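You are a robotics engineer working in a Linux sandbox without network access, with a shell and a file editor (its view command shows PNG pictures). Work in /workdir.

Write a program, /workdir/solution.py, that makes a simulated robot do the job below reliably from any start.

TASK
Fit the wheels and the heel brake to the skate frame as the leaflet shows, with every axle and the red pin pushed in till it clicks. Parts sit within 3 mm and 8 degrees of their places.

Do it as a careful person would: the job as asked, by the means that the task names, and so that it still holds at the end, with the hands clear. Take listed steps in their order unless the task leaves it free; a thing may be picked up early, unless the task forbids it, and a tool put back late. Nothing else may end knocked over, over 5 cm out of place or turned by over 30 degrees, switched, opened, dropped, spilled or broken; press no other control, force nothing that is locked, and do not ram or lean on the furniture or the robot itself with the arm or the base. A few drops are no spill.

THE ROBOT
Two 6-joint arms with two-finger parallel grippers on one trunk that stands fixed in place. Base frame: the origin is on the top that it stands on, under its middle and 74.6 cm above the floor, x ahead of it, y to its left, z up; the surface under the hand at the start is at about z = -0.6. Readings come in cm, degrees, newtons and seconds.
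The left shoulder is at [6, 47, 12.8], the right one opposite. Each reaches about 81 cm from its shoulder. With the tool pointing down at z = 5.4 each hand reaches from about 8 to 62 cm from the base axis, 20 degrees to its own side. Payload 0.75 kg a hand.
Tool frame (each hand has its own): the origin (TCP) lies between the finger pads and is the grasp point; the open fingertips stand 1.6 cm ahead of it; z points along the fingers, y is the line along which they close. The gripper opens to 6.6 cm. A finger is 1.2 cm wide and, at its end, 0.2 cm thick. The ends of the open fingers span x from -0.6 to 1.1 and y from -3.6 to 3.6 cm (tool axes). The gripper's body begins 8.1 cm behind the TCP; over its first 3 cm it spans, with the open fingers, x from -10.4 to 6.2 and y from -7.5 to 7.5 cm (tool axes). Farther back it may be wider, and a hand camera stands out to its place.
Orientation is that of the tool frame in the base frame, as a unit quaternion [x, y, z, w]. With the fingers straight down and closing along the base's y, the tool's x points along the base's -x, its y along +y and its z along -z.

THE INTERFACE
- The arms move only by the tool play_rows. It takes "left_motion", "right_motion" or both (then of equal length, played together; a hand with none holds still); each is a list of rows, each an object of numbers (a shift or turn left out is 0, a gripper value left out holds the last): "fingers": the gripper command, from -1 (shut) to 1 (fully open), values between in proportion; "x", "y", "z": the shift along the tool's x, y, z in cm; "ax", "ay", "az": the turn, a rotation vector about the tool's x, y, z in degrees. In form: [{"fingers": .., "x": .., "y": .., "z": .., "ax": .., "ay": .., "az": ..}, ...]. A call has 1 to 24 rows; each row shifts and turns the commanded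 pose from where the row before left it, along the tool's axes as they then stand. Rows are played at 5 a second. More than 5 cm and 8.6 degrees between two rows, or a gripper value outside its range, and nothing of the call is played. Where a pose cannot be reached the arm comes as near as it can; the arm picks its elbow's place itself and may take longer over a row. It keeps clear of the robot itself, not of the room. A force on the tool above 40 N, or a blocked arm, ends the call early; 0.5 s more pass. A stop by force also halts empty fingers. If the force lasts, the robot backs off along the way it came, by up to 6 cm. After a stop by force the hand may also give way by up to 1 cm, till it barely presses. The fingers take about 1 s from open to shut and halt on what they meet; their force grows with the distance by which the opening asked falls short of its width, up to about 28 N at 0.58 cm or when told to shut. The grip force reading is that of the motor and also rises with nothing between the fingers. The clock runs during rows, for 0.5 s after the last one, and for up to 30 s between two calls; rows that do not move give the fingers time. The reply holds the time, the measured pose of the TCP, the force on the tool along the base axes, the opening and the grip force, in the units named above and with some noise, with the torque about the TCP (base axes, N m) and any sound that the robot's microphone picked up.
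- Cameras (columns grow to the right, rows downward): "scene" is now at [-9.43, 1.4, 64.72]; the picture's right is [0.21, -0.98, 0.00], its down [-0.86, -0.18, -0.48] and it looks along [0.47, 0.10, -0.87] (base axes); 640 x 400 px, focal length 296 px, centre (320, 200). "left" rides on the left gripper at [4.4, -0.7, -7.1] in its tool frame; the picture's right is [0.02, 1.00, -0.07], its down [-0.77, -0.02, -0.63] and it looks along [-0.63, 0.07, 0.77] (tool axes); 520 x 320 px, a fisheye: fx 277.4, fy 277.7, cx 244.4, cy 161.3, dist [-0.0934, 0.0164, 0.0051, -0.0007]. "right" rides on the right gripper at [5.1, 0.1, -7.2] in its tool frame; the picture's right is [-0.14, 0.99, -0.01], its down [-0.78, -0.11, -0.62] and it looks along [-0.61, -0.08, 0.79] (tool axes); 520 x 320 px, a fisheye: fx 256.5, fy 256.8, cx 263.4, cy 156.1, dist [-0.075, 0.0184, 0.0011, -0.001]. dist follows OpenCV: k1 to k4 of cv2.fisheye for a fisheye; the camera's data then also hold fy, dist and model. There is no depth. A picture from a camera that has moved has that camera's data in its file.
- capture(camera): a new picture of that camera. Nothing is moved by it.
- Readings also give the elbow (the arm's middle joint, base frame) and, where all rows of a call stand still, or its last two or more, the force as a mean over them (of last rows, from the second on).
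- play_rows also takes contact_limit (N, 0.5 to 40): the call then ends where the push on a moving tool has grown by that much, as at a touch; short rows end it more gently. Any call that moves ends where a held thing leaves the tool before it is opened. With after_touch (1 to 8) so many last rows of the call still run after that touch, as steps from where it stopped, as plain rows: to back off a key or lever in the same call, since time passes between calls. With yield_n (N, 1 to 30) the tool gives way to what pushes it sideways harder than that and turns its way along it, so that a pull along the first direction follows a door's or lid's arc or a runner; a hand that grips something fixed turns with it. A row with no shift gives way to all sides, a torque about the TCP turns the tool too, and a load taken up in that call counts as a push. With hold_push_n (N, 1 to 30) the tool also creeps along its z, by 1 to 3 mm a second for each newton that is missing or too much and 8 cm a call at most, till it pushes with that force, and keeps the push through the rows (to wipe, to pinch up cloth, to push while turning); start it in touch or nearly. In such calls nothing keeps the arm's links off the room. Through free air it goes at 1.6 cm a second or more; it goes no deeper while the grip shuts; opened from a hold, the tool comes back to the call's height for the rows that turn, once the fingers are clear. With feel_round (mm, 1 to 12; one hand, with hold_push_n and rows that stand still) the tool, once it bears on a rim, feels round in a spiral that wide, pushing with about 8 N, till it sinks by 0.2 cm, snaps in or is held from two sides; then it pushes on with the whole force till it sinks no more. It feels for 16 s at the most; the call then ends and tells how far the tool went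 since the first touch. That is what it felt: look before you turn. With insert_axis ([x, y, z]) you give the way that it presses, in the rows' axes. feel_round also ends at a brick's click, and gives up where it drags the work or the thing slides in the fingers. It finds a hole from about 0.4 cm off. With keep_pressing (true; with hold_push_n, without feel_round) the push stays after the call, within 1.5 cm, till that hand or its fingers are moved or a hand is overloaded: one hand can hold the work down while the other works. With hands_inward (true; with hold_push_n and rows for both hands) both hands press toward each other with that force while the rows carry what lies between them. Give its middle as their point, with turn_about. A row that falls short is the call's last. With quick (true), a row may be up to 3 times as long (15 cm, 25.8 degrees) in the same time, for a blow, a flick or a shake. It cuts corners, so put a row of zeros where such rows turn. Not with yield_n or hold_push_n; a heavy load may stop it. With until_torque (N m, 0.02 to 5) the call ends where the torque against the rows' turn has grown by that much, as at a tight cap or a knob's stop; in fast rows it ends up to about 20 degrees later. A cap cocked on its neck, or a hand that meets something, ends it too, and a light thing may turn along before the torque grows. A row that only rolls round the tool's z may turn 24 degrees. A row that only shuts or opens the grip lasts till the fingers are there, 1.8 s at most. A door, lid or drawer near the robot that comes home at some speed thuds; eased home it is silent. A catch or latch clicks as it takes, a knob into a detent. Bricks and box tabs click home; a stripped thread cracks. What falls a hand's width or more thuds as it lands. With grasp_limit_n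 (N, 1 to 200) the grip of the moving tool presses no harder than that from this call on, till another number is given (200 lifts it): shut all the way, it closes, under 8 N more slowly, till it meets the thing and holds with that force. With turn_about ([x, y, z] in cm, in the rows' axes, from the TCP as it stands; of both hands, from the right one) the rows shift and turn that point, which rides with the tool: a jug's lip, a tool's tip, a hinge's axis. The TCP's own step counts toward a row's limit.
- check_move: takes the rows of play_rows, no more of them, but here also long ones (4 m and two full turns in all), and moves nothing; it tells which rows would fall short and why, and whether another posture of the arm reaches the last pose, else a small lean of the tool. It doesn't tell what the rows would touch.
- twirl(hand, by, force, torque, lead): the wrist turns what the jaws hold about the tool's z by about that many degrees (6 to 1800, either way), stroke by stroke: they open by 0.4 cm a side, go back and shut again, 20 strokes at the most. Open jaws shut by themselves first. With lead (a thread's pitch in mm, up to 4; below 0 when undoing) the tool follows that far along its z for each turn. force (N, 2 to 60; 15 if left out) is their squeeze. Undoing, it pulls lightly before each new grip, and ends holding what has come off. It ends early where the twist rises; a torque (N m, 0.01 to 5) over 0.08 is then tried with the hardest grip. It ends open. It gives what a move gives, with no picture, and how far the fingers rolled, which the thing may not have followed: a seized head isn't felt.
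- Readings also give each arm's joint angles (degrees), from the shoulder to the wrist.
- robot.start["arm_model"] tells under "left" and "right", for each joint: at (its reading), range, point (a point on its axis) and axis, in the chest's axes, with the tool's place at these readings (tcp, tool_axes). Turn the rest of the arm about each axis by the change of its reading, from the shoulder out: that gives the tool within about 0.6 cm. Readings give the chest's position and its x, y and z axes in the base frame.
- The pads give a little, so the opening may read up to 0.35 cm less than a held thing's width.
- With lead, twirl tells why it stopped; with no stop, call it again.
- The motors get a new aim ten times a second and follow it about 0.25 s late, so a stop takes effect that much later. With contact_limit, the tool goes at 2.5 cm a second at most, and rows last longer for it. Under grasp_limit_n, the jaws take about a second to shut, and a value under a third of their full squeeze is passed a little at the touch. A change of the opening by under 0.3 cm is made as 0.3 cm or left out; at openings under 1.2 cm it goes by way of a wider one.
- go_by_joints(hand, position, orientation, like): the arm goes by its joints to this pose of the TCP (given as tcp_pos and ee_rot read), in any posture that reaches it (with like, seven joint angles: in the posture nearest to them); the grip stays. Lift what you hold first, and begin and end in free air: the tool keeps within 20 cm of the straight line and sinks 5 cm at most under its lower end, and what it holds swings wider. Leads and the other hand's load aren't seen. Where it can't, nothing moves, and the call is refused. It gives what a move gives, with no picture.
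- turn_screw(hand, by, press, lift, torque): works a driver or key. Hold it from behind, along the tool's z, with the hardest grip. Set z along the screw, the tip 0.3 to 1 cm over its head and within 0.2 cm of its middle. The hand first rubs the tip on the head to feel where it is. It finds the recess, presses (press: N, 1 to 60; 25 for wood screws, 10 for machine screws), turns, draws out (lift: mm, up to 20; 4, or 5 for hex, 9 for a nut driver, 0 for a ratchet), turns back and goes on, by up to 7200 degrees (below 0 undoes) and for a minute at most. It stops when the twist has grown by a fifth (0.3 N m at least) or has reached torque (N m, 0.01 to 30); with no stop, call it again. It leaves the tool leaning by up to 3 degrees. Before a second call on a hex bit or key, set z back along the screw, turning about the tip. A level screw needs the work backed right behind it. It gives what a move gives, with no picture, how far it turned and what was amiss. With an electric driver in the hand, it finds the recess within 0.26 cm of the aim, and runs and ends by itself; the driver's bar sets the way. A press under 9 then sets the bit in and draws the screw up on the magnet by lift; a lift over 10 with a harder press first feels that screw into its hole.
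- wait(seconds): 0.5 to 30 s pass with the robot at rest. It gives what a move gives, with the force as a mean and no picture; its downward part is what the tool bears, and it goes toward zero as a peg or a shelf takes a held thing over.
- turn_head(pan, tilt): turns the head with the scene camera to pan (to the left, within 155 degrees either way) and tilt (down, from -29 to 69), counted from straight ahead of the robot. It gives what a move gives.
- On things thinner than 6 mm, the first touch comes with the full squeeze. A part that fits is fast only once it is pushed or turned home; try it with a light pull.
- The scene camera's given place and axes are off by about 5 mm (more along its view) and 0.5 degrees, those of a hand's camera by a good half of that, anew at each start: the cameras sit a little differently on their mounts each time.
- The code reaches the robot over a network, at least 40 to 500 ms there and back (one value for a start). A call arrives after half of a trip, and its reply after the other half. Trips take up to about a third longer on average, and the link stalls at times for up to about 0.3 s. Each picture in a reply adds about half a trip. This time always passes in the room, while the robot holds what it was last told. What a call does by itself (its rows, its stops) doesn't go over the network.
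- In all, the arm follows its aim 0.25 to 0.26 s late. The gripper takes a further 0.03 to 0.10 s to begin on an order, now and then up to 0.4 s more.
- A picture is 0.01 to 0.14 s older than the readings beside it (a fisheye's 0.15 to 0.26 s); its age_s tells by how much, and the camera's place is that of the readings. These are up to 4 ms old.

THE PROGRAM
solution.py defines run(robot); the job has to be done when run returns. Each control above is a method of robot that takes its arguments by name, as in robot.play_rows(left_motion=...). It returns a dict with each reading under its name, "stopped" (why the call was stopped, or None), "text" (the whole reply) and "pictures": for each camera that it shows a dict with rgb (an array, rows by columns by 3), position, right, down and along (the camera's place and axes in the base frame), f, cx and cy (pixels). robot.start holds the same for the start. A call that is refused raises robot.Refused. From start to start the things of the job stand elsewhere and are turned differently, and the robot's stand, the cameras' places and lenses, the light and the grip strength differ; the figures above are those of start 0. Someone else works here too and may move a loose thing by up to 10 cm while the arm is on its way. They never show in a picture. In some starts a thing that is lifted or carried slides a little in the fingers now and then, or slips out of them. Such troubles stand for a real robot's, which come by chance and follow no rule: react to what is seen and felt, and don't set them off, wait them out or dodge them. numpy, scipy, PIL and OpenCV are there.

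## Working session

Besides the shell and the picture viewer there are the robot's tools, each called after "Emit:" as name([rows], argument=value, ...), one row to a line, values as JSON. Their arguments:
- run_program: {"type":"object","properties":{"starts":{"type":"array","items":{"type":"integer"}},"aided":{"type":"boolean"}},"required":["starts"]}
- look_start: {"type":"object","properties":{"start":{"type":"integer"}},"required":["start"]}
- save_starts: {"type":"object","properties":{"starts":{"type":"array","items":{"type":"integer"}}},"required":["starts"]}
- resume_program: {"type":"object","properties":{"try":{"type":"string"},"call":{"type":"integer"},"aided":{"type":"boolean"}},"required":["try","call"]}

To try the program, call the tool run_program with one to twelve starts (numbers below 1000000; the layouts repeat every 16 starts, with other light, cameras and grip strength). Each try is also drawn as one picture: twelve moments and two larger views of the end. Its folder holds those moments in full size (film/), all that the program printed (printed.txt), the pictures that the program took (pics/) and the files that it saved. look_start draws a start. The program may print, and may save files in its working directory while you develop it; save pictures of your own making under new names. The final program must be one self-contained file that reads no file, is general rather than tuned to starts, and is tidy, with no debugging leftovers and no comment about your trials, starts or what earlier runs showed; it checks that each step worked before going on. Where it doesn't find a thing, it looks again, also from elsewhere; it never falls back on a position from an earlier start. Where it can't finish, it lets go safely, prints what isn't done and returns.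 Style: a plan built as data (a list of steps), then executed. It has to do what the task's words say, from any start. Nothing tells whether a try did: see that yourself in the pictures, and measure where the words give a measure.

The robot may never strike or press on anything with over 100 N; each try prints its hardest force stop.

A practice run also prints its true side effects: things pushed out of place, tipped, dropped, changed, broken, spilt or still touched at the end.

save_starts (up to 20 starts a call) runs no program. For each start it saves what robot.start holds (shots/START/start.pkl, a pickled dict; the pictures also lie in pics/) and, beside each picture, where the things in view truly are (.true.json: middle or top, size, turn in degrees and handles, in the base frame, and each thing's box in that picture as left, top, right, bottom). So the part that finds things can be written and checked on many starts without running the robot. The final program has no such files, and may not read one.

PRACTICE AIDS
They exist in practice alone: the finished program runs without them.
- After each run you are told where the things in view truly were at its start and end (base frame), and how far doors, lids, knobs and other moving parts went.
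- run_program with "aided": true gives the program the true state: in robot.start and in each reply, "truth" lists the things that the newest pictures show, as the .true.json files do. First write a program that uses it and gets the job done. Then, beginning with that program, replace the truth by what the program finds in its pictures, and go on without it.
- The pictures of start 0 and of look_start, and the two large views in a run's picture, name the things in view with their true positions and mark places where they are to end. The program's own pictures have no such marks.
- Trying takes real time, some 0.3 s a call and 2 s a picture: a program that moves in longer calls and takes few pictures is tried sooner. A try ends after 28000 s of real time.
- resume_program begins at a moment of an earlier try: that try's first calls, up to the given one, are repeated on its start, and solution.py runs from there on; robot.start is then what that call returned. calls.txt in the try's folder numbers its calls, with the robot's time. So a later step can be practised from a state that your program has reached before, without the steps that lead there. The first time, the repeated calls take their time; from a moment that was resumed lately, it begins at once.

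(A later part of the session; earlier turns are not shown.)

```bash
        turns = (1, 1, 10) if isinstance(thing, Part) else (0, 0, 3)
        for posture in thing.postures:
            marks = [(colours, carry(posture, points)) for colours, points in thing.marks]
            for place, lookalike in itertools.product(view.spot(marks, self.level, screen, 3), thing.lookalikes):
                fit = view.fit(shape, place @ lookalike @ posture, leeway(place, (0.6, 0.6, 0.3), turns), screen)
                colour = np.mean([view.coloured(colours, carry(fit.pose, points), screen) for colours, points in thing.marks])
                if fit.share > 0.45 and colour > 0.45:
                    usual = 0.06 * (posture is thing.postures[0])
                    best = max(best, (fit.merit + colour + usual, fit.pose), key=lambda entry: entry[0])
        if best[1] is None:
            return False
        if thing is self.frame:
            self.calibration = Calibration(self.arms, best[1])
        thing.put(best[1], self.calibration)
        thing.seen_close = False
        if thing.contents:
            thing.sort(view)
        return True

    def survey(self, wanted):
        """Looks with the scene camera for the things whose places are not known, till the wanted are found."""
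        self.park(*self.arms)
        for pan, tilt in self.HEAD_TURNS:
            self.robot.turn_head(pan=pan, tilt=tilt)
            view = View(self.robot.capture(camera="scene")["pictures"]["scene"])
            if self.frame.found:
                fit = view.fit(self.frame.shape, self.frame.pose, leeway(view.pose, 0.7, 0.5), self.screen(self.frame))
                view.pose = self.frame.pose @ inv(fit.pose) @ view.pose
            elif not self.find(self.frame, view):
                continue
            for thing in self.things:
                if thing.bearer is None:
                    self.find(thing, view)
            if all(thing.found for thing in wanted):
                return
        raise Trouble("can't find the " + ", ".join(thing.name for thing in wanted if not thing.found))

    def see_frame(self, arm, view):
        return self.calibration.see_frame(arm, view, self.frame.shape, self.screen(self.frame))

    def calibrate(self, arm):
        """Shows a hand's camera its own fingers, and the frame from several sides."""
        side = np.sign(arm.chain.shoulder[1])
        good = 0
        for place, yaw, distance in ((8, -70, 30), (11, 0, 21), (3, -90, 19), (0, -10, 19), (8, -45, 25), (10, -110, 22)):
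            point = carry(self.frame.pose, (0, side * place - 2, 4))
            view = self.look_at(arm, point, distance, heading(self.frame.pose[:, 0]) + side * yaw)
            self.calibration.see_fingers(arm, view)
            good += self.see_frame(arm, view)
            if good == 4:
                return
        raise Trouble(f"the {arm.side} camera doesn't make out the frame")

    def refit(self, thing, view, shifts, turns):
        """Corrects a thing's pose by a picture; tells whether it was there."""
        screen = self.screen(thing)
        fit = view.fit(thing.whole(), thing.pose, leeway(shift(thing.pose[:3, 3]), shifts, turns), screen)
        colours, points = thing.marks[0]
        if fit.share < 0.5 or view.coloured(colours, carry(fit.pose, points), screen) < 0.3 * isinstance(thing, Part):
            return False
        thing.put(fit.pose)
        return True

    def locate(self, part, view):
        """Finds a loose part in a hand's picture, where it was or elsewhere; else it counts as lost."""
        stand = part.bearer if isinstance(part.bearer, Stand) else None
        base = stand or part
        doubt = 0.3 if base.seen_close else 0.7
        if not (self.refit(base, view, (doubt, doubt, 0.2), (0.4, 0.4, 6 * doubt)) or self.find(base, view)):
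            base.bearer = None
        elif stand:
            if not stand.seen_close:
                stand.sort(view)
            if not (self.refit(part, view, (0.2, 0.2, 0.1), 2) or self.find(part, view)):
                part.bearer = None
        if not part.found:
            raise Trouble(f"the {part.name} is not where it was")
        base.seen_close = True


E
cat > src/i_job.py <<'E'
# ---------------------------------------------------------------- the job

class Step:
    """One line of the leaflet: which part goes where on which thing."""

    def __init__(self, part, where, onto, seat):
        self.part, self.where, self.onto, self.seat = part, where, onto, seat

    def __str__(self):
        return f"{self.part} {self.where}"


def make_plan():
    wheels = zip((4, 3, 2, 1), ("white", "orange", "orange", "white"))
    hub = {number: shift(0, y, AXLE_HEIGHT) for number, y in enumerate(AXLE_PLACES, 1)}
    return [*(Step(f"{colour} wheel", f"into place {number}", "skate frame", hub[number]) for number, colour in wheels),
            *(Step("gold axle", f"through wheel {number}", "skate frame", hub[number] @ shift(-FRAME_SIDE * X))
              for number in (1, 2, 3)),
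            Step("brake holder", "onto the heel", "skate frame", HOLDER_SEAT),
            Step("black axle", "through the holder and wheel 4", "skate frame", hub[4] @ shift(-HOLDER_SIDE * X)),
            Step("brake pad", "into the holder", "brake holder", shift(POCKET_FLOOR * Z)),
            Step("red pin", "through the holder and the pad", "brake holder", shift(-HOLDER_SIDE, 0, PIN_HEIGHT))]


class Fitter:
    """Carries out one step of the plan."""

    HOVER = shift(1.5, 0, -6.5)
    SPARE_GAP = 1.6

    def __init__(self, bench, step):
        self.bench, self.step = bench, step
        self.base = next(thing for thing in bench.things if thing.name == step.onto)
        self.part = self.arm = self.grip = self.pick = self.place = None

    def seat(self, distance=0, part=None):
        """The part's pose at this distance before its seat."""
        return self.base.pose @ self.step.seat @ shift(-distance * (part or self.part).way)

    def goal(self, distance):
        return self.seat(distance) @ inv(self.part.local)

    @property
    def way(self):
        return self.seat()[:3, :3] @ self.part.way

    def choose(self, parts):
        """Picks the part, the arm and the grip that are handiest both where the part is and at its seat."""
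        options = []
        for part, arm in itertools.product(parts, self.bench.arms):
            room = self.bench.room(arm, without=part)
            here, seat, before = part.pose, self.seat(0, part), self.seat(part.free[0], part)
            for grip in part.grips:
                room.gap = grip.width + self.SPARE_GAP
                holds = [twin @ grip.pose for twin in part.twins]
                picks = [room.cost([here @ hold, here @ hold @ self.HOVER, shift(4 * Z) @ here @ hold]) for hold in holds]
                if min(picks) < np.inf:
                    room.gap = grip.width + 0.8
                    places = [room.cost([seat @ hold, before @ hold, seat @ hold @ shift(-3 * Z)]) for hold in holds]
                    options.append((min(picks) + min(places) + grip.cost, part, arm, grip,
                                    holds[np.argmin(picks)], holds[np.argmin(places)]))
        cost, *choice = min(options, key=lambda option: option[0], default=[np.inf])
        if cost == np.inf:
            raise Trouble(f"no hand can take the {self.step.part} to its place")
        self.part, self.arm, self.grip, self.pick, self.place = choice

    def fetch(self):
        bench = self.bench
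        parts = [part for part in bench.parts if part.name == self.step.part and not part.fitted]
        if not all(part.found for part in parts):
            bench.survey(parts)
        self.choose(parts)
        base = self.part.bearer if isinstance(self.part.bearer, Stand) else self.part
        if not base.seen_close:
            self.arm.set_gap(Arm.WIDEST)
            view = bench.look_at(self.arm, base.pose[:3, 3], 18 if base is self.part else 27)
            if base is self.part:
                bench.find(base, view)
            bench.locate(self.part, view)
            self.choose(parts)
        self.grasp()

    def grasp(self):
        bench, arm, part = self.bench, self.arm, self.part
        arm.set_gap(self.grip.width + self.SPARE_GAP)
        bench.go(arm, part.pose @ self.pick @ self.HOVER)
        for back, within in ((2.8, 0.2), (0, 0.12), (0, 0.1)):
            before = part.pose
            bench.locate(part, arm.look())
            change = difference(part.pose, before)
            if norm(change[:3]) > 0.4 + 0.5 * back or norm(change[3:]) > 10:
                arm.slide(before @ self.pick @ shift(-6 * Z))
                raise Trouble(f"the {part.name} has moved")
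            arm.settle(part.pose @ self.pick @ shift(-back * Z), within)
        slip = difference(inv(arm.pose) @ part.pose @ self.pick, SAME) * [1, 0, 1, 0, 1, 0]
        arm.set_gap(0)
        if abs(arm.gap + 0.15 - self.grip.width) > 0.45:
            raise Trouble(f"the fingers missed the {part.name}")
        part.bearer, part.local = arm, moved(SAME, slip) @ inv(self.place)
        arm.slide(shift(4 * Z) @ arm.pose, 0.6, ORIGIN)
        self.check_hold(arm.look())

    def check_hold(self, view):
        """Sees how the part sits in the fingers."""
        arm, part = self.arm, self.part
        if arm.gap < self.grip.width - 0.7:
            part.bearer = None
            raise Trouble(f"the {part.name} slipped out of the fingers")
        twists = leeway(arm.pose @ shift(FINGERTIP), (0.1, 0.03, 0.1), (1, 2.5, 1))
        fit = view.fit(part.shape, part.pose, twists, self.bench.screen(part))
        if fit.share > 0.45:
            part.put(fit.pose)

    def watch(self):
        view = self.arm.look()
        self.bench.see_frame(self.arm, view)
        if self.base is not self.bench.frame:
            self.bench.refit(self.base, view, 0.04, 0.25)
        self.check_hold(view)

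    def short_of(self, distance):
        return difference(self.goal(distance), self.arm.pose)[:3] @ self.way

    def feel_round(self, reach):
        """Circles outward and back, bearing lightly on what is in the way."""
        arm = self.arm
        middle = self.goal(max(self.short_of(0) - 0.45, -0.15))
        across = np.linalg.svd([self.way])[2][1:]
        radii = reach * np.interp(np.arange(44), (0, 24, 38, 43), (0.2, 1, 0.5, 0))
        phases = np.radians(40) * np.arange(44)
        offsets = (radii * [np.cos(phases), np.sin(phases)]).T @ across
        arm.follow([arm.chain.angles(shift(offset) @ middle) for offset in offsets], ORIGIN)

    def advance(self, distance):
        """Moves the part on through a tight place, feeling for it where the part sits up."""
        for reach in (0, 0.12, 0.22, 0.32):
            if reach:
                self.feel_round(reach)
            self.arm.slide(self.goal(distance), 0.25, ORIGIN)
            self.watch()
            if self.short_of(distance) < 0.25:
                return
        raise Trouble(f"the {self.part.name} doesn't go in")

    def push_home(self):
        arm, clicks = self.arm, self.arm.clicks
        for force in (3, 7, 11, 15, 19, 23, 27, 31):
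            arm.slide(self.goal(0), 0.25, force * self.way)
            if arm.clicks > clicks or self.short_of(0) < -0.4:
                break
        arm.slide(arm.pose, force=ORIGIN)
        return arm.clicks > clicks

    def insert(self):
        arm, part = self.arm, self.part
        self.bench.go(arm, self.goal(part.free[0]))
        self.watch()
        arm.settle(self.goal(part.free[1]), 0.15, self.way)
        self.watch()
        arm.settle(self.goal(part.free[1]), 0.07, self.way)
        for distance in part.tight:
            self.advance(distance)
        if part.clicks:
            print("click", self.push_home())

    def release(self):
        arm, part = self.arm, self.part
        arm.set_gap(self.grip.width + 0.8)
        part.put(self.seat(), self.base)
        arm.slide(arm.pose @ shift(-3 * Z), 0.8, ORIGIN)
        arm.set_gap(Arm.WIDEST)
        view = arm.look()
        self.bench.see_frame(arm, view)
        seen = self.bench.refit(part, view, 0.2, 2)
        print(self.step, seen, difference(inv(self.seat()) @ part.pose, SAME).round(2))
        part.fitted = True

    def carry_out(self):
        self.fetch()
        self.insert()
        self.release()


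def run(robot):
    bench = Bench(robot)
    bench.survey(bench.things)
    for arm in reversed(bench.arms):
        bench.calibrate(arm)
    for step in make_plan():
        Fitter(bench, step).carry_out()
E
cat > dev/hook.py <<'E'


# ======== dev only: tracing
import pickle as _pk, time as _tm, sys as _sys
np.set_printoptions(precision=2,suppress=True,linewidth=200)
_S=dict(n=0,truth=[],bench=None,t=0,depth=0,pic=0,F={}); _FITS=[]; _OUT=open('trace.txt','w')
def _f(v): return ' '.join('%.2f'%x for x in np.ravel(v))
def _tr(*a): print('%4d'%_S['n'],' '*_S['depth'],*a,file=_OUT,flush=True)
class _Robot:
    def __init__(s,r): s._r=r; s.start=r.start; s.Refused=r.Refused
    def __getattr__(s,name):
        def call(**kw):
            try: r=getattr(s._r,name)(**kw)
            except Exception as e: _tr('REFUSED',name,e); raise
            _S['n']+=1; _S['t']=r.get('time_s',_S['t'])
            if name=='capture': _S['truth']=r.get('truth',[]); _S['pic']='%03d_%s'%(_S['n'],kw['camera'])
            if 'left_force' in r: _S['F']={h:r.get(h+'_mean force',r[h+'_force']) for h in('left','right')}; _S['G']={h:r[h+'_gripper_force'] for h in('left','right')}
            odd=[l for l in r['text'].split('\n') if not l.startswith(('time_s','left_','right_','chest','head pan','left joints','right joints','truth'))]
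            if odd and name!='capture' and odd!=['every row is in reach']: _tr('  !!',' | '.join(odd)[:400])
            return r
        return call
def _true(part):
    c=carry(part.pose,(part.shape.samples[:,0].min(0)+part.shape.samples[:,0].max(0))/2)
    T=[t for t in _S['truth'] if t['name']==part.name]
    if not T: return ''
    t=min(T,key=lambda t:norm(c-t['centre'])); F=_S['bench'].frame.pose
    return 'est-true %s yaw %.1f tilt %s'%(_f((c-t['centre'])@F[:3,:3]),(heading(part.pose[:,0])-t['yaw'])%180-90,t['tilt'])
def _wrap(cls,name,after=None,before=None):
    f=getattr(cls,name,None)
    if f is None: return
    def g(s,*a,**k):
        if before: _tr(name,before(s,*a,**k))
        _S['depth']+=1
        try: r=f(s,*a,**k)
        except Trouble as e:
            if not hasattr(e,'told'): e.told=1; _tr('TROUBLE',e)
            raise
        finally: _S['depth']-=1
        if after:
            t=after(s,r,*a,**k)
            if t: _tr(name+':',t)
        return r
    setattr(cls,name,g)
_fit=View.fit
def _fit2(s,shape,guess,twists,screen=Shape(),**k):
    r=_fit(s,shape,guess,twists,screen,**k); who=_sys._getframe(1).f_code.co_name
    if who!='find':
        _FITS.append(dict(pic=_S['pic'],who=who,cam=s.pose,shape=(shape.samples,shape.solids),guess=guess,twists=twists,screen=screen.solids,pose=r.pose,share=r.share))
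        _tr('fit#%d'%(len(_FITS)-1),who,'share %.2f seen %d mix %.1f'%(r.share,r.seen,norm(r.mix) if r.mix is not None else -1))
    return r
View.fit=_fit2
def _state(s):
    d=difference(inv(s.seat())@s.part.pose,SAME); h=difference(s.part.local@s.place@shift(FINGERTIP),shift(FINGERTIP))
    return 'at %s | hand %s gap %.2f %s'%(_f(d),_f(h),s.arm.gap,_true(s.part))
_wrap(Arm,'slide',lambda s,r,goal,speed=1,force=None:None if force is None else 'miss %s force %.0f read %s'%(_f(difference(s.pose,goal)[:3]@_S['bench'].frame.pose[:3,:3]),norm(force),s and _S['F'][s.side]))
_wrap(Arm,'settle',lambda s,r,goal,*a:'miss %s'%_f(difference(s.pose,goal)))
_wrap(Arm,'set_gap',lambda s,r,g,**k:'%.2f -> %.2f (%.0f N)'%(g,s.gap,_S['G'][s.side]) if g==0 else None)
_wrap(Bench,'travel',lambda s,r,arm,goal,*a:'%s q %s at %s'%(arm.side,arm.angles.round().astype(int),arm.pose[:3,3].round(1)))
_wrap(Bench,'find',lambda s,r,t,v,*a:'%s %s'%(t.name,r and (_f(t.pose[:3,3]),_f(t.pose[2,:3]),_true(t))))
_wrap(Bench,'locate',lambda s,r,t,v,*a:'%s %s %s'%(t.name,_f(t.pose[:3,3]),_true(t)))
_wrap(Bench,'calibrate',lambda s,r,a:'%s %s frame %s'%(a.side,_f(s.calibration.state[s.calibration.blocks[a][::2]]),_f(s.frame.pose[:3,3])))
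_wrap(Fitter,'choose',lambda s,r,*a,**k:'%s %s tilt pick %.0f place %.0f width %.1f'%(s.arm.side,s.part.pose[:3,3].round(1),angle_between((s.part.pose@s.pick)[:3,2],-Z),angle_between((s.seat()@s.place)[:3,2],-Z),s.grip.width))
_wrap(Fitter,'check_hold',lambda s,r,*a,**k:_state(s))
for _n in ('advance','feel_round','push_home','release','grasp','press_home'): _wrap(Fitter,_n,None,lambda s,*a,**k:str(a))
_wrap(Fitter,'carry_out',None,lambda s:'======== %s t=%.0f cpu=%.0f'%(s.step,_S['t'],_tm.process_time()))
_init=Bench.__init__
def _init2(s,r): _S['bench']=s; _init(s,r)
Bench.__init__=_init2
_run=run
def run(robot):
    try: _run(_Robot(robot))
    finally:
        _pk.dump(_FITS,open('fits.pkl','wb')); _tr('END t=%.0f cpu=%.0f'%(_S['t'],_tm.process_time()))
E
cat > dev/build.sh <<'E'
#!/bin/sh
# build.sh [final]: joins src/*.py into solution.py (with the tracing hook unless final)
cd /workdir; if [ "$1" = final ]; then cat src/*.py > solution.py; else cat src/*.py dev/hook.py $1 > solution.py; fi; python -m py_compile solution.py
E
chmod +x dev/build.sh
cat > dev/show.py <<'E'
# show.py RUN cols scale fit-numbers... : overlays of logged fits -> /tmp/a.png
exec(open('/workdir/dev/tools.py').read())
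d=glob.glob('/workdir/runs/'+sys.argv[1])[0]; F=pickle.load(open(d+'/fits.pkl','rb')); ims=[]
for k in map(int,sys.argv[4:]):
    f=F[k]; v=View(loadpic(f"{d}/pics/{f['pic']}.png")); v.pose=f['cam']
    ims.append(draw(v,[Shape(*f['shape']).at(f['pose'])],Shape(solids=f['screen']),float(sys.argv[3]),label='#%d %s %s %.2f'%(k,f['pic'],f['who'],f['share'])))
sheet(ims,int(sys.argv[2]))
E
cat > dev/fake.py <<'E'
# offline planner check from the true places of each layout (no pictures)
exec(open('/workdir/dev/tools.py').read()); exec(open('/workdir/dev/frames.py').read())
class R: pass
def mkbench(s):
    r=R(); r.start=pickle.load(open(f'/workdir/shots/{s}/start.pkl','rb')); b=Bench(r); f=FRAMES[s%16]
    T=max((truth(s),truth((s+16)%32)),key=len); lv=[t for t in T if t['name']=='wheel rack'][0]['foot_top_z'][0]
    b.calibration=Calibration(b.arms,standing((f[0],f[1],lv),f[3])); b.frame.put(b.calibration.pose,b.calibration)
    for t in T:
        g=standing((*t['centre'][:2],lv),t['yaw']+90)
        o={'skate leaflet':(b.things[1],(-9.55,0,0)),'wheel rack':(b.rack,ORIGIN),'axle rest':(b.rest,ORIGIN),'brake holder':(b.holder,(0,-2.7,0)),'brake pad':(b.parts[1],ORIGIN)}.get(t['name'])
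        if o: o[0].put(g@shift(o[1]),b.calibration)
    for a in b.arms: a.read=a.home*1.
    return b
if __name__=='__main__':
  for s in map(int,sys.argv[1:]):
    b=mkbench(s); out=[]; t0=time.time()
    def mv(a,T):
        q=a.chain.angles(T); p=b.room(a).route(q); a.read=q; return a.lengths(p).sum()
    for step in make_plan():
        f=Fitter(b,step); parts=[p for p in b.parts if p.name==step.part and not p.fitted]
        try:
            if not parts[0].found: raise Trouble('unknown')
            f.choose(parts); a,p=f.arm,f.part; a.gap=f.grip.width+1.6
            tp=angle_between((p.pose@f.pick)[:3,2],-Z); mv(a,p.pose@f.pick@f.HOVER); m1=a.chain.margin(a.chain.angles(p.pose@f.pick))
            a.read=a.chain.angles(shift(4*Z)@p.pose@f.pick); p.bearer,p.local=a,inv(f.place); a.gap=f.grip.width
            mv(a,f.goal(p.free[0])); m=a.chain.margin(a.read); out.append('%s%.0f/%.0f(%.0f,%.0f)'%(a.side[0],tp,angle_between(a.pose[:3,2],-Z),m1,m))
            a.read=a.chain.angles(f.goal(0)@shift(-3*Z))
        except Trouble as e: out.append('[%s]'%e); p=f.part=f.part or parts[0]
        p.put(f.seat(),f.base); p.fitted=True
    print(s,'%.0fs'%(time.time()-t0),*out)
E
python dev/fake.py $(seq 0 15)
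```

```text
0 5s l0/10(42,26) l0/0(41,35) l0/0(44,42) l0/0(46,46) l25/25(21,40) r25/32(34,31) r25/25(31,34) r0/0(39,41) r25/25(29,42) r0/0(43,40) r25/25(27,38)
1 5s l0/10(37,14) l0/0(41,28) l0/0(44,38) l0/0(43,43) r25/54(40,13) r25/38(36,23) r25/27(28,28) r0/0(38,41) r25/25(21,37) r0/0(30,40) r35/35(16,41)
2 4s l0/20(46,14) l0/10(45,24) l0/0(32,33) l0/0(33,39) r25/38(25,17) r25/27(28,22) [no hand can take the gold axle to its place] r0/0(34,47) r25/25(21,41) r0/0(30,46) r25/25(17,40)
3 4s l0/0(29,37) l0/0(29,43) l10/0(21,45) l10/0(21,42) l25/27(22,27) l25/25(8,35) r25/38(36,22) r20/20(34,29) r25/27(34,34) r20/20(15,26) r25/25(28,40)
4 4s l0/20(38,10) l0/10(24,27) l0/0(32,35) l0/0(43,42) r25/32(17,28) r25/25(14,31) r25/25(11,43) r0/0(38,44) r25/25(7,37) r0/0(35,43) [no hand can take the red pin to its place]
5 3s l0/10(29,20) l0/0(40,32) l0/0(43,40) l0/0(40,43) r25/54(24,11) r25/38(28,21) r25/27(30,26) r0/0(33,40) r25/25(17,36) r0/0(41,40) [no hand can take the red pin to its place]
6 6s l0/0(28,35) l0/0(26,42) l0/0(35,45) l20/0(23,45) r25/63(25,8) r25/46(30,21) r25/32(27,28) r0/0(36,31) r25/25(23,31) r0/0(38,32) r25/25(16,37)
7 4s l0/10(50,28) l0/0(48,34) l0/0(44,40) l0/0(38,43) l25/25(22,26) l25/25(13,30) r25/32(27,28) r0/0(38,36) r25/25(23,31) r0/0(40,36) r25/25(18,43)
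8 3s l0/20(42,12) l0/10(42,24) l0/0(46,34) l0/0(46,41) r25/38(23,22) r25/27(23,27) r25/25(23,36) r0/0(34,46) r25/25(16,44) r0/0(26,45) [no hand can take the red pin to its place]
9 4s r50/0(11,36) l0/30(39,23) l0/10(44,18) l0/0(47,32) r25/27(8,30) r25/25(5,38) r25/25(3,36) r10/10(23,37) r25/25(3,30) r0/0(32,43) r25/25(6,26)
10 3s l0/30(41,25) l0/10(26,20) l0/0(34,34) l0/0(42,42) r25/27(23,26) r25/25(21,35) r25/25(14,40) r0/0(40,46) [no hand can take the black axle to its place] r0/0(33,45) [no hand can take the red pin to its place]
11 5s l0/0(28,28) l0/0(26,40) l30/0(21,45) l10/0(21,47) [no hand can take the gold axle to its place] r25/46(14,17) r25/32(11,27) r10/10(28,31) r25/25(7,31) [no free way for the right arm] r25/25(4,43)
12 2s l0/40(42,25) l0/20(31,21) l0/10(31,34) l0/0(43,38) r25/27(16,29) [no hand can take the gold axle to its place] [no hand can take the gold axle to its place] r0/0(33,46) [no hand can take the black axle to its place] r0/0(38,45) [no hand can take the red pin to its place]
13 5s l0/20(37,24) l0/0(31,21) l0/0(41,37) l0/0(42,42) r25/54(22,12) r25/38(19,23) r25/27(15,28) r0/0(41,36) r25/25(12,37) r0/0(28,38) r25/25(8,45)
14 5s l0/10(44,23) l0/0(38,33) l0/0(44,40) l0/0(47,43) r25/46(26,11) r25/32(22,20) r25/25(18,23) r0/0(41,44) r25/25(13,38) r0/0(35,43) r25/25(6,37)
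15 5s l0/10(49,27) l0/0(49,35) l0/0(37,40) l0/0(36,43) r25/63(19,8) r25/46(18,21) r25/32(16,28) r0/0(36,38) r25/25(21,31) r0/0(37,38) r25/25(15,43)
```

```bash
cd /workdir && ls && wc -l src/*.py dev/*.py && cat dev/build.sh
```

```text
dev
pics
runs
shots
solution.py
src
start0
    81 src/a_geom.py
   121 src/b_shapes.py
    96 src/c_models.py
   270 src/d_vision.py
   170 src/e_things.py
   193 src/f_arm.py
    60 src/g_calibration.py
   226 src/h_bench.py
   190 src/i_job.py
    38 dev/ba0.py
    91 dev/base0.py
    44 dev/e1.py
    20 dev/e2.py
    46 dev/e3.py
    35 dev/e4.py
    26 dev/e5.py
    34 dev/errfit.py
    30 dev/fake.py
     1 dev/frames.py
    73 dev/hook.py
    14 dev/mont.py
    43 dev/pm.py
     7 dev/show.py
    68 dev/tools.py
  1977 total
#!/bin/sh
# build.sh [final]: joins src/*.py into solution.py (with the tracing hook unless final)
cd /workdir; if [ "$1" = final ]; then cat src/*.py > solution.py; else cat src/*.py dev/hook.py $1 > solution.py; fi; python -m py_compile solution.py
```

```bash
cd /workdir && cat src/a_geom.py src/b_shapes.py src/c_models.py
```

```text
"""Fits the wheels and the heel brake to an inline skate's frame.

Lengths are in cm, angles in degrees, poses are 4 x 4 matrices in the base frame.
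"""
import itertools

import cv2
import numpy as np
from scipy.optimize import linear_sum_assignment
from scipy.spatial import ConvexHull, cKDTree
from scipy.spatial.transform import Rotation

# ---------------------------------------------------------------- geometry

X, Y, Z = np.eye(3)
ORIGIN = np.zeros(3)
SAME = np.eye(4)
inv = np.linalg.inv
norm = np.linalg.norm


def unit(v):
    return v / np.maximum(norm(v, axis=-1, keepdims=True), 1e-9)


def pose(rotation, position):
    result = np.eye(4)
    result[:3, :3], result[:3, 3] = rotation, position
    return result


def shift(*offset):
    return pose(np.eye(3), np.hstack(offset))


def turn(vector, about=ORIGIN):
    """The turn by a rotation vector about a point."""
    rotation = cv2.Rodrigues(np.radians(vector))[0]
    return pose(rotation, about - rotation @ about)


def carry(frame, points):
    return np.asarray(points) @ frame[:3, :3].T + frame[:3, 3]


def difference(goal, now):
    """The shift and the rotation vector that lead from one pose to another."""
    spin = Rotation.from_matrix(goal[:3, :3] @ now[:3, :3].T).as_rotvec(degrees=True)
    return np.r_[goal[:3, 3] - now[:3, 3], spin]


def moved(frame, step):
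    """A pose after a shift and a turn about its own origin."""
    return shift(step[:3]) @ turn(step[3:], frame[:3, 3]) @ frame


def standing(position, yaw):
    return shift(position) @ turn(Z * yaw)


def heading(vector):
    return np.degrees(np.arctan2(vector[1], vector[0]))


def grid(xs, ys, zs):
    return np.array(list(itertools.product(*map(np.atleast_1d, (xs, ys, zs)))), float)


def angle_between(one, other):
    return np.degrees(np.arccos(np.clip(unit(one) @ unit(other), -1, 1)))


def leeway(frame, shifts, turns):
    """Twists, one standard deviation long, along and about the axes of a pose."""
    axes, point = frame[:3, :3].T, frame[:3, 3]
    spins = axes * np.radians(np.broadcast_to(turns, 3))[:, None]
    twists = np.block([[axes * np.broadcast_to(shifts, 3)[:, None], np.zeros((3, 3))],
                       [np.cross(point, spins), spins]])
    return twists[twists.any(axis=1)]


# ---------------------------------------------------------------- shapes

class Shape:
    """Convex solids that hide what is behind them, and sample points that show as edges.

    A sample is a point, its outward normal and the direction of its edge. On a curved
    surface that direction is zero: such a sample shows only where it is on the outline.
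    """

    def __init__(self, samples=(), solids=()):
        self.samples = np.reshape(samples, (-1, 3, 3))
        self.solids = list(solids)

    def __add__(self, other):
        return Shape(np.vstack([self.samples, other.samples]), self.solids + other.solids)

    def at(self, frame):
        samples = self.samples @ frame[:3, :3].T
        samples[:, 0] += frame[:3, 3]
        back = inv(frame)
        return Shape(samples, [(planes @ back, carry(frame, middle), radius)
                               for planes, middle, radius in self.solids])

    def bulk(self):
        return Shape(solids=self.solids)

    def contains(self, points):
        inside = np.zeros(len(points), bool)
        for planes, _, _ in self.solids:
            inside |= (points @ planes[:, :3].T + planes[:, 3] < 0).all(axis=1)
        return inside

    def welded(self):
        """The shape without the seams where its solids meet."""
        point, normal, along = self.samples.transpose(1, 0, 2)
        side = np.cross(normal, along)
        seam = np.zeros(len(point), bool)
        for sign in (-1, 1):
            seam |= self.contains(point + 0.02 * sign * side + 0.002 * normal)
        return Shape(self.samples[~seam], self.solids)

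    def hides(self, points, eye):
        hidden = np.zeros(len(points), bool)
        rays = points - eye
        sight = unit(rays)
        for planes, middle, radius in self.solids:
            near = np.flatnonzero((middle - eye) @ (middle - eye) - (sight @ (middle - eye)) ** 2 < radius ** 2)
            slope = rays[near] @ planes[:, :3].T + 1e-12
            crossing = -(planes[:, :3] @ eye + planes[:, 3]) / slope
            enters = np.where(slope < 0, crossing, 0).max(axis=1, initial=0)
            leaves = np.where(slope > 0, crossing, 1).min(axis=1, initial=1)
            hidden[near] |= enters < leaves
        return hidden


def convex(points):
    points = np.asarray(points, float)
    middle = points.mean(axis=0)
    planes = np.unique(ConvexHull(points).equations.round(5) + 0.0, axis=0)
    return planes, middle, norm(points - middle, axis=1).max()


def polyhedron(points, spacing=0.15):
    points = np.asarray(points, float)
    hull = ConvexHull(points)
    samples = []
    for face, neighbours in enumerate(hull.neighbors):
        for other in neighbours[neighbours > face]:
            one, two = hull.equations[[face, other], :3]
            if one @ two < 0.9:
                a, b = points[np.intersect1d(hull.simplices[face], hull.simplices[other])]
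                count = int(norm(b - a) / spacing) + 1
                places = a + np.outer((np.arange(count) + 0.5) / count, b - a)
                samples.append(np.stack(np.broadcast_arrays(places, unit(one + two), unit(b - a)), 1))
    return Shape(np.vstack(samples), [convex(points)])


def box(xs, ys, zs):
    return polyhedron(grid(xs, ys, zs))


def plate(xs, outline):
    return polyhedron([(x, y, z) for x in xs for y, z in outline])


def spokes(count):
    angles = np.arange(count) * 2 * np.pi / count
    return np.c_[np.zeros(count), np.cos(angles), np.sin(angles)]


def ring(x, radius, normal, sharp=True):
    """Samples on a circle round the x axis; the normal is given as (axial, radial)."""
    out = spokes(max(24, int(radius * 40)) if sharp else 48)
    return Shape(np.stack([x * X + radius * out, unit(normal[0] * X + normal[1] * out),
                           np.cross(X, out) * sharp], 1))


def hole(x, y, z, radius, facing):
    return ring(x, radius, (facing, 0)).at(shift(0, y, z))


def cone(x0, r0, x1, r1, rims=(True, True)):
    """A piece of a cone or cylinder along x."""
    shape = Shape(solids=[convex(np.vstack([x0 * X + r0 * spokes(20), x1 * X + r1 * spokes(20)]))])
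    count = int((x1 - x0) / 0.15) + 1
    for part in (np.arange(count) + 0.5) / count:
        shape += ring(x0 + part * (x1 - x0), r0 + part * (r1 - r0), (r0 - r1, x1 - x0), False)
    for x, radius, facing in itertools.compress([(x0, r0, -1), (x1, r1, 1)], rims):
        shape += ring(x, radius, (facing, 1))
    return shape


def join(shapes):
    return sum(shapes, Shape())


UPRIGHT = turn(-90 * Y)
MIRROR_X = np.diag([-1.0, 1, 1, 1])
MIRROR_Y = np.diag([1.0, -1, 1, 1])


# ---------------------------------------------------------------- the things
# Each thing has x along the axles, y towards the skate's toe and z up.

AXLE_HEIGHT = 6.5
AXLE_PLACES = (11.7, 3.9, -3.9, -11.7)
FRAME_SIDE = 1.95
HOLDER_SIDE = 2.3
HOLDER_REACH = 6.53
HOLDER_SEAT = shift(0, AXLE_PLACES[3] - HOLDER_REACH, 4.5)
POCKET_FLOOR = 1.56
POCKET_RIM = 3.68
PIN_HEIGHT = 2.72
HEAD_LENGTH = 1.58


def frame_shape():
    xs, valley, top = (1.54, 1.94), AXLE_HEIGHT - 1.02, AXLE_HEIGHT + 1.17
    wall = plate(xs, [(14.47, 1.95), (14.47, valley), (-14.5, valley), (-15.2, 4.46), (-15.2, 1.95)])
    wall += join(plate(xs, [(y + 2.8, valley), (y + 1.2, top), (y - 1.2, top), (y - 2.8, valley)])
                 for y in AXLE_PLACES)
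    channel = (wall + wall.at(MIRROR_X) + box((-1.54, 1.54), (14.47, -15.2), (1.95, 2.38))).welded()
    holes = join(hole(x, y, AXLE_HEIGHT, 0.46, facing) for y in AXLE_PLACES for x, facing in zip(xs, (-1, 1)))
    heel = box((-1.93, 1.93), (-15.2, -19.44), (1.98, 4.46))
    peg = cone(4.46, 0.4, 5.39, 0.4, (False, False)) + cone(5.39, 0.4, 5.71, 0.18, (False, True))
    board = box((-3.94, 3.94), (16.81, -20.81), (0, 1.27))
    screws = join(hole(1.29, y, x, 0.42, 1).at(UPRIGHT) for x in (-2.98, 2.98) for y in (15.75, -19.76))
    return channel + holes + holes.at(MIRROR_X) + heel + peg.at(shift(0, -17.48, 0) @ UPRIGHT) + board + screws


def wheel_shape(radius):
    angles = np.radians(np.arange(-90, 91, 7.5))
    profile = np.c_[1.19 * np.sin(angles), radius - 1.25 + 1.24 * np.cos(angles), np.sin(angles), np.cos(angles)]
    tyre = join(ring(x, r, normal, False) for x, r, *normal in profile)
    tyre += Shape(solids=[convex(np.vstack([x * X + r * spokes(20) for x, r, _, _ in profile[::4]]))])
    hub = ring(1.18, radius - 1.56, (1, 0)) + ring(1.19, 1.1, (1, 0)) + ring(1.5, 0.42, (1, 0))
    return tyre + hub + hub.at(MIRROR_X)


def pin_shape(head, shaft, length):
    return (cone(-HEAD_LENGTH, head, 0, head) + cone(0, shaft, length - 0.35, shaft, (False, False))
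            + cone(length - 0.35, shaft, length, shaft / 2, (False, True)))


def holder_shape():
    outer, inner, walls = HOLDER_SIDE, 1.55, (POCKET_FLOOR, POCKET_RIM)
    side = box((inner, outer), (-2.25, 2.25), walls) + box((2.0, outer), (2.25, 7.62), (0.93, 3.05))
    end = box((-inner, inner), (1.86, 2.25), walls)
    floor = box((-outer, outer), (-2.25, 2.25), (0, POCKET_FLOOR))
    holes = (hole(outer, HOLDER_REACH, 2.0, 0.48, 1) + hole(2.0, HOLDER_REACH, 2.0, 0.48, -1)
             + hole(outer, 0, PIN_HEIGHT, 0.33, 1) + hole(inner, 0, PIN_HEIGHT, 0.33, -1))
    body = (side + side.at(MIRROR_X) + end + end.at(MIRROR_Y) + floor).welded()
    return body + holes + holes.at(MIRROR_X) + hole(POCKET_FLOOR, 0.74, 0, 0.44, 1).at(UPRIGHT)


def pad_shape():
    bore = hole(1.51, 0, 1.14, 0.38, 1)
    return box((-1.51, 1.51), (-1.8, 1.8), (0, 3.8)) + bore + bore.at(MIRROR_X)


REST_SLOTS = [shift(-1.0, y, 1.96) for y in (8, 4, 0, -4, -8)]
RACK_SLOTS = [shift(x, y, 4.26) for x in (-3.39, 3.39) for y in (-4.6, 4.6)]


def rest_shape():
    grooves = (-10.43, -8, -4, 0, 4, 8, 10.43)
    ridge = join(box((-0.39, 2.41), (a + 0.43, b - 0.43), (1.07, 2.02)) for a, b in zip(grooves, grooves[1:]))
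    return box((-3.5, 3.5), (-10, 10), (0, 1.07)) + ridge


def rack_shape():
    slot = Shape(box((-1.26, 1.26), (-3.44, 3.44), (2.0, 2.5)).samples)
    return box((-5.6, 5.6), (-9, 9), (0, 2.5)) + join(slot.at(shift(place[:2, 3], 0)) for place in RACK_SLOTS)


def leaflet_shape():
    return polyhedron([(x + back, y, z) for x, z in ((0, 0.3), (15.0, 26.3)) for y in (-21, 21) for back in (0, 0.2)])


def finger_shape():
    """One finger in the tool frame, its inner face at y = 0; only its outline counts as edges."""
    tip = [(x, y, 1.68) for x in (0.79, -0.21) for y in (0.01, 0.19)]
    blade = polyhedron(tip + [(2.0, 0.59, -4), (-2.29, 0.59, -4), (1.91, 2.71, -4), (-2.29, 2.71, -4)])
    (_, _, z), (nx, ny, nz), _ = blade.samples.transpose(1, 2, 0)
    outline = (z > -3.5) & (((nx < -0.5) & (ny < -0.5)) | ((nx > 0.5) & (ny > 0.4)) | (nz > 0.6))
    knuckle = [(x, y, z) for y in (0.7, 3.2) for x, z in ((2.0, -3.7), (-2.29, -4), (2.0, -8), (-3.7, -8))]
    return Shape(blade.samples[outline], blade.solids + [convex(knuckle)])


FINGER = finger_shape()


def fingers(gap):
    one = FINGER.at(shift(0, gap / 2, 0))
    return one + one.at(MIRROR_Y)
```

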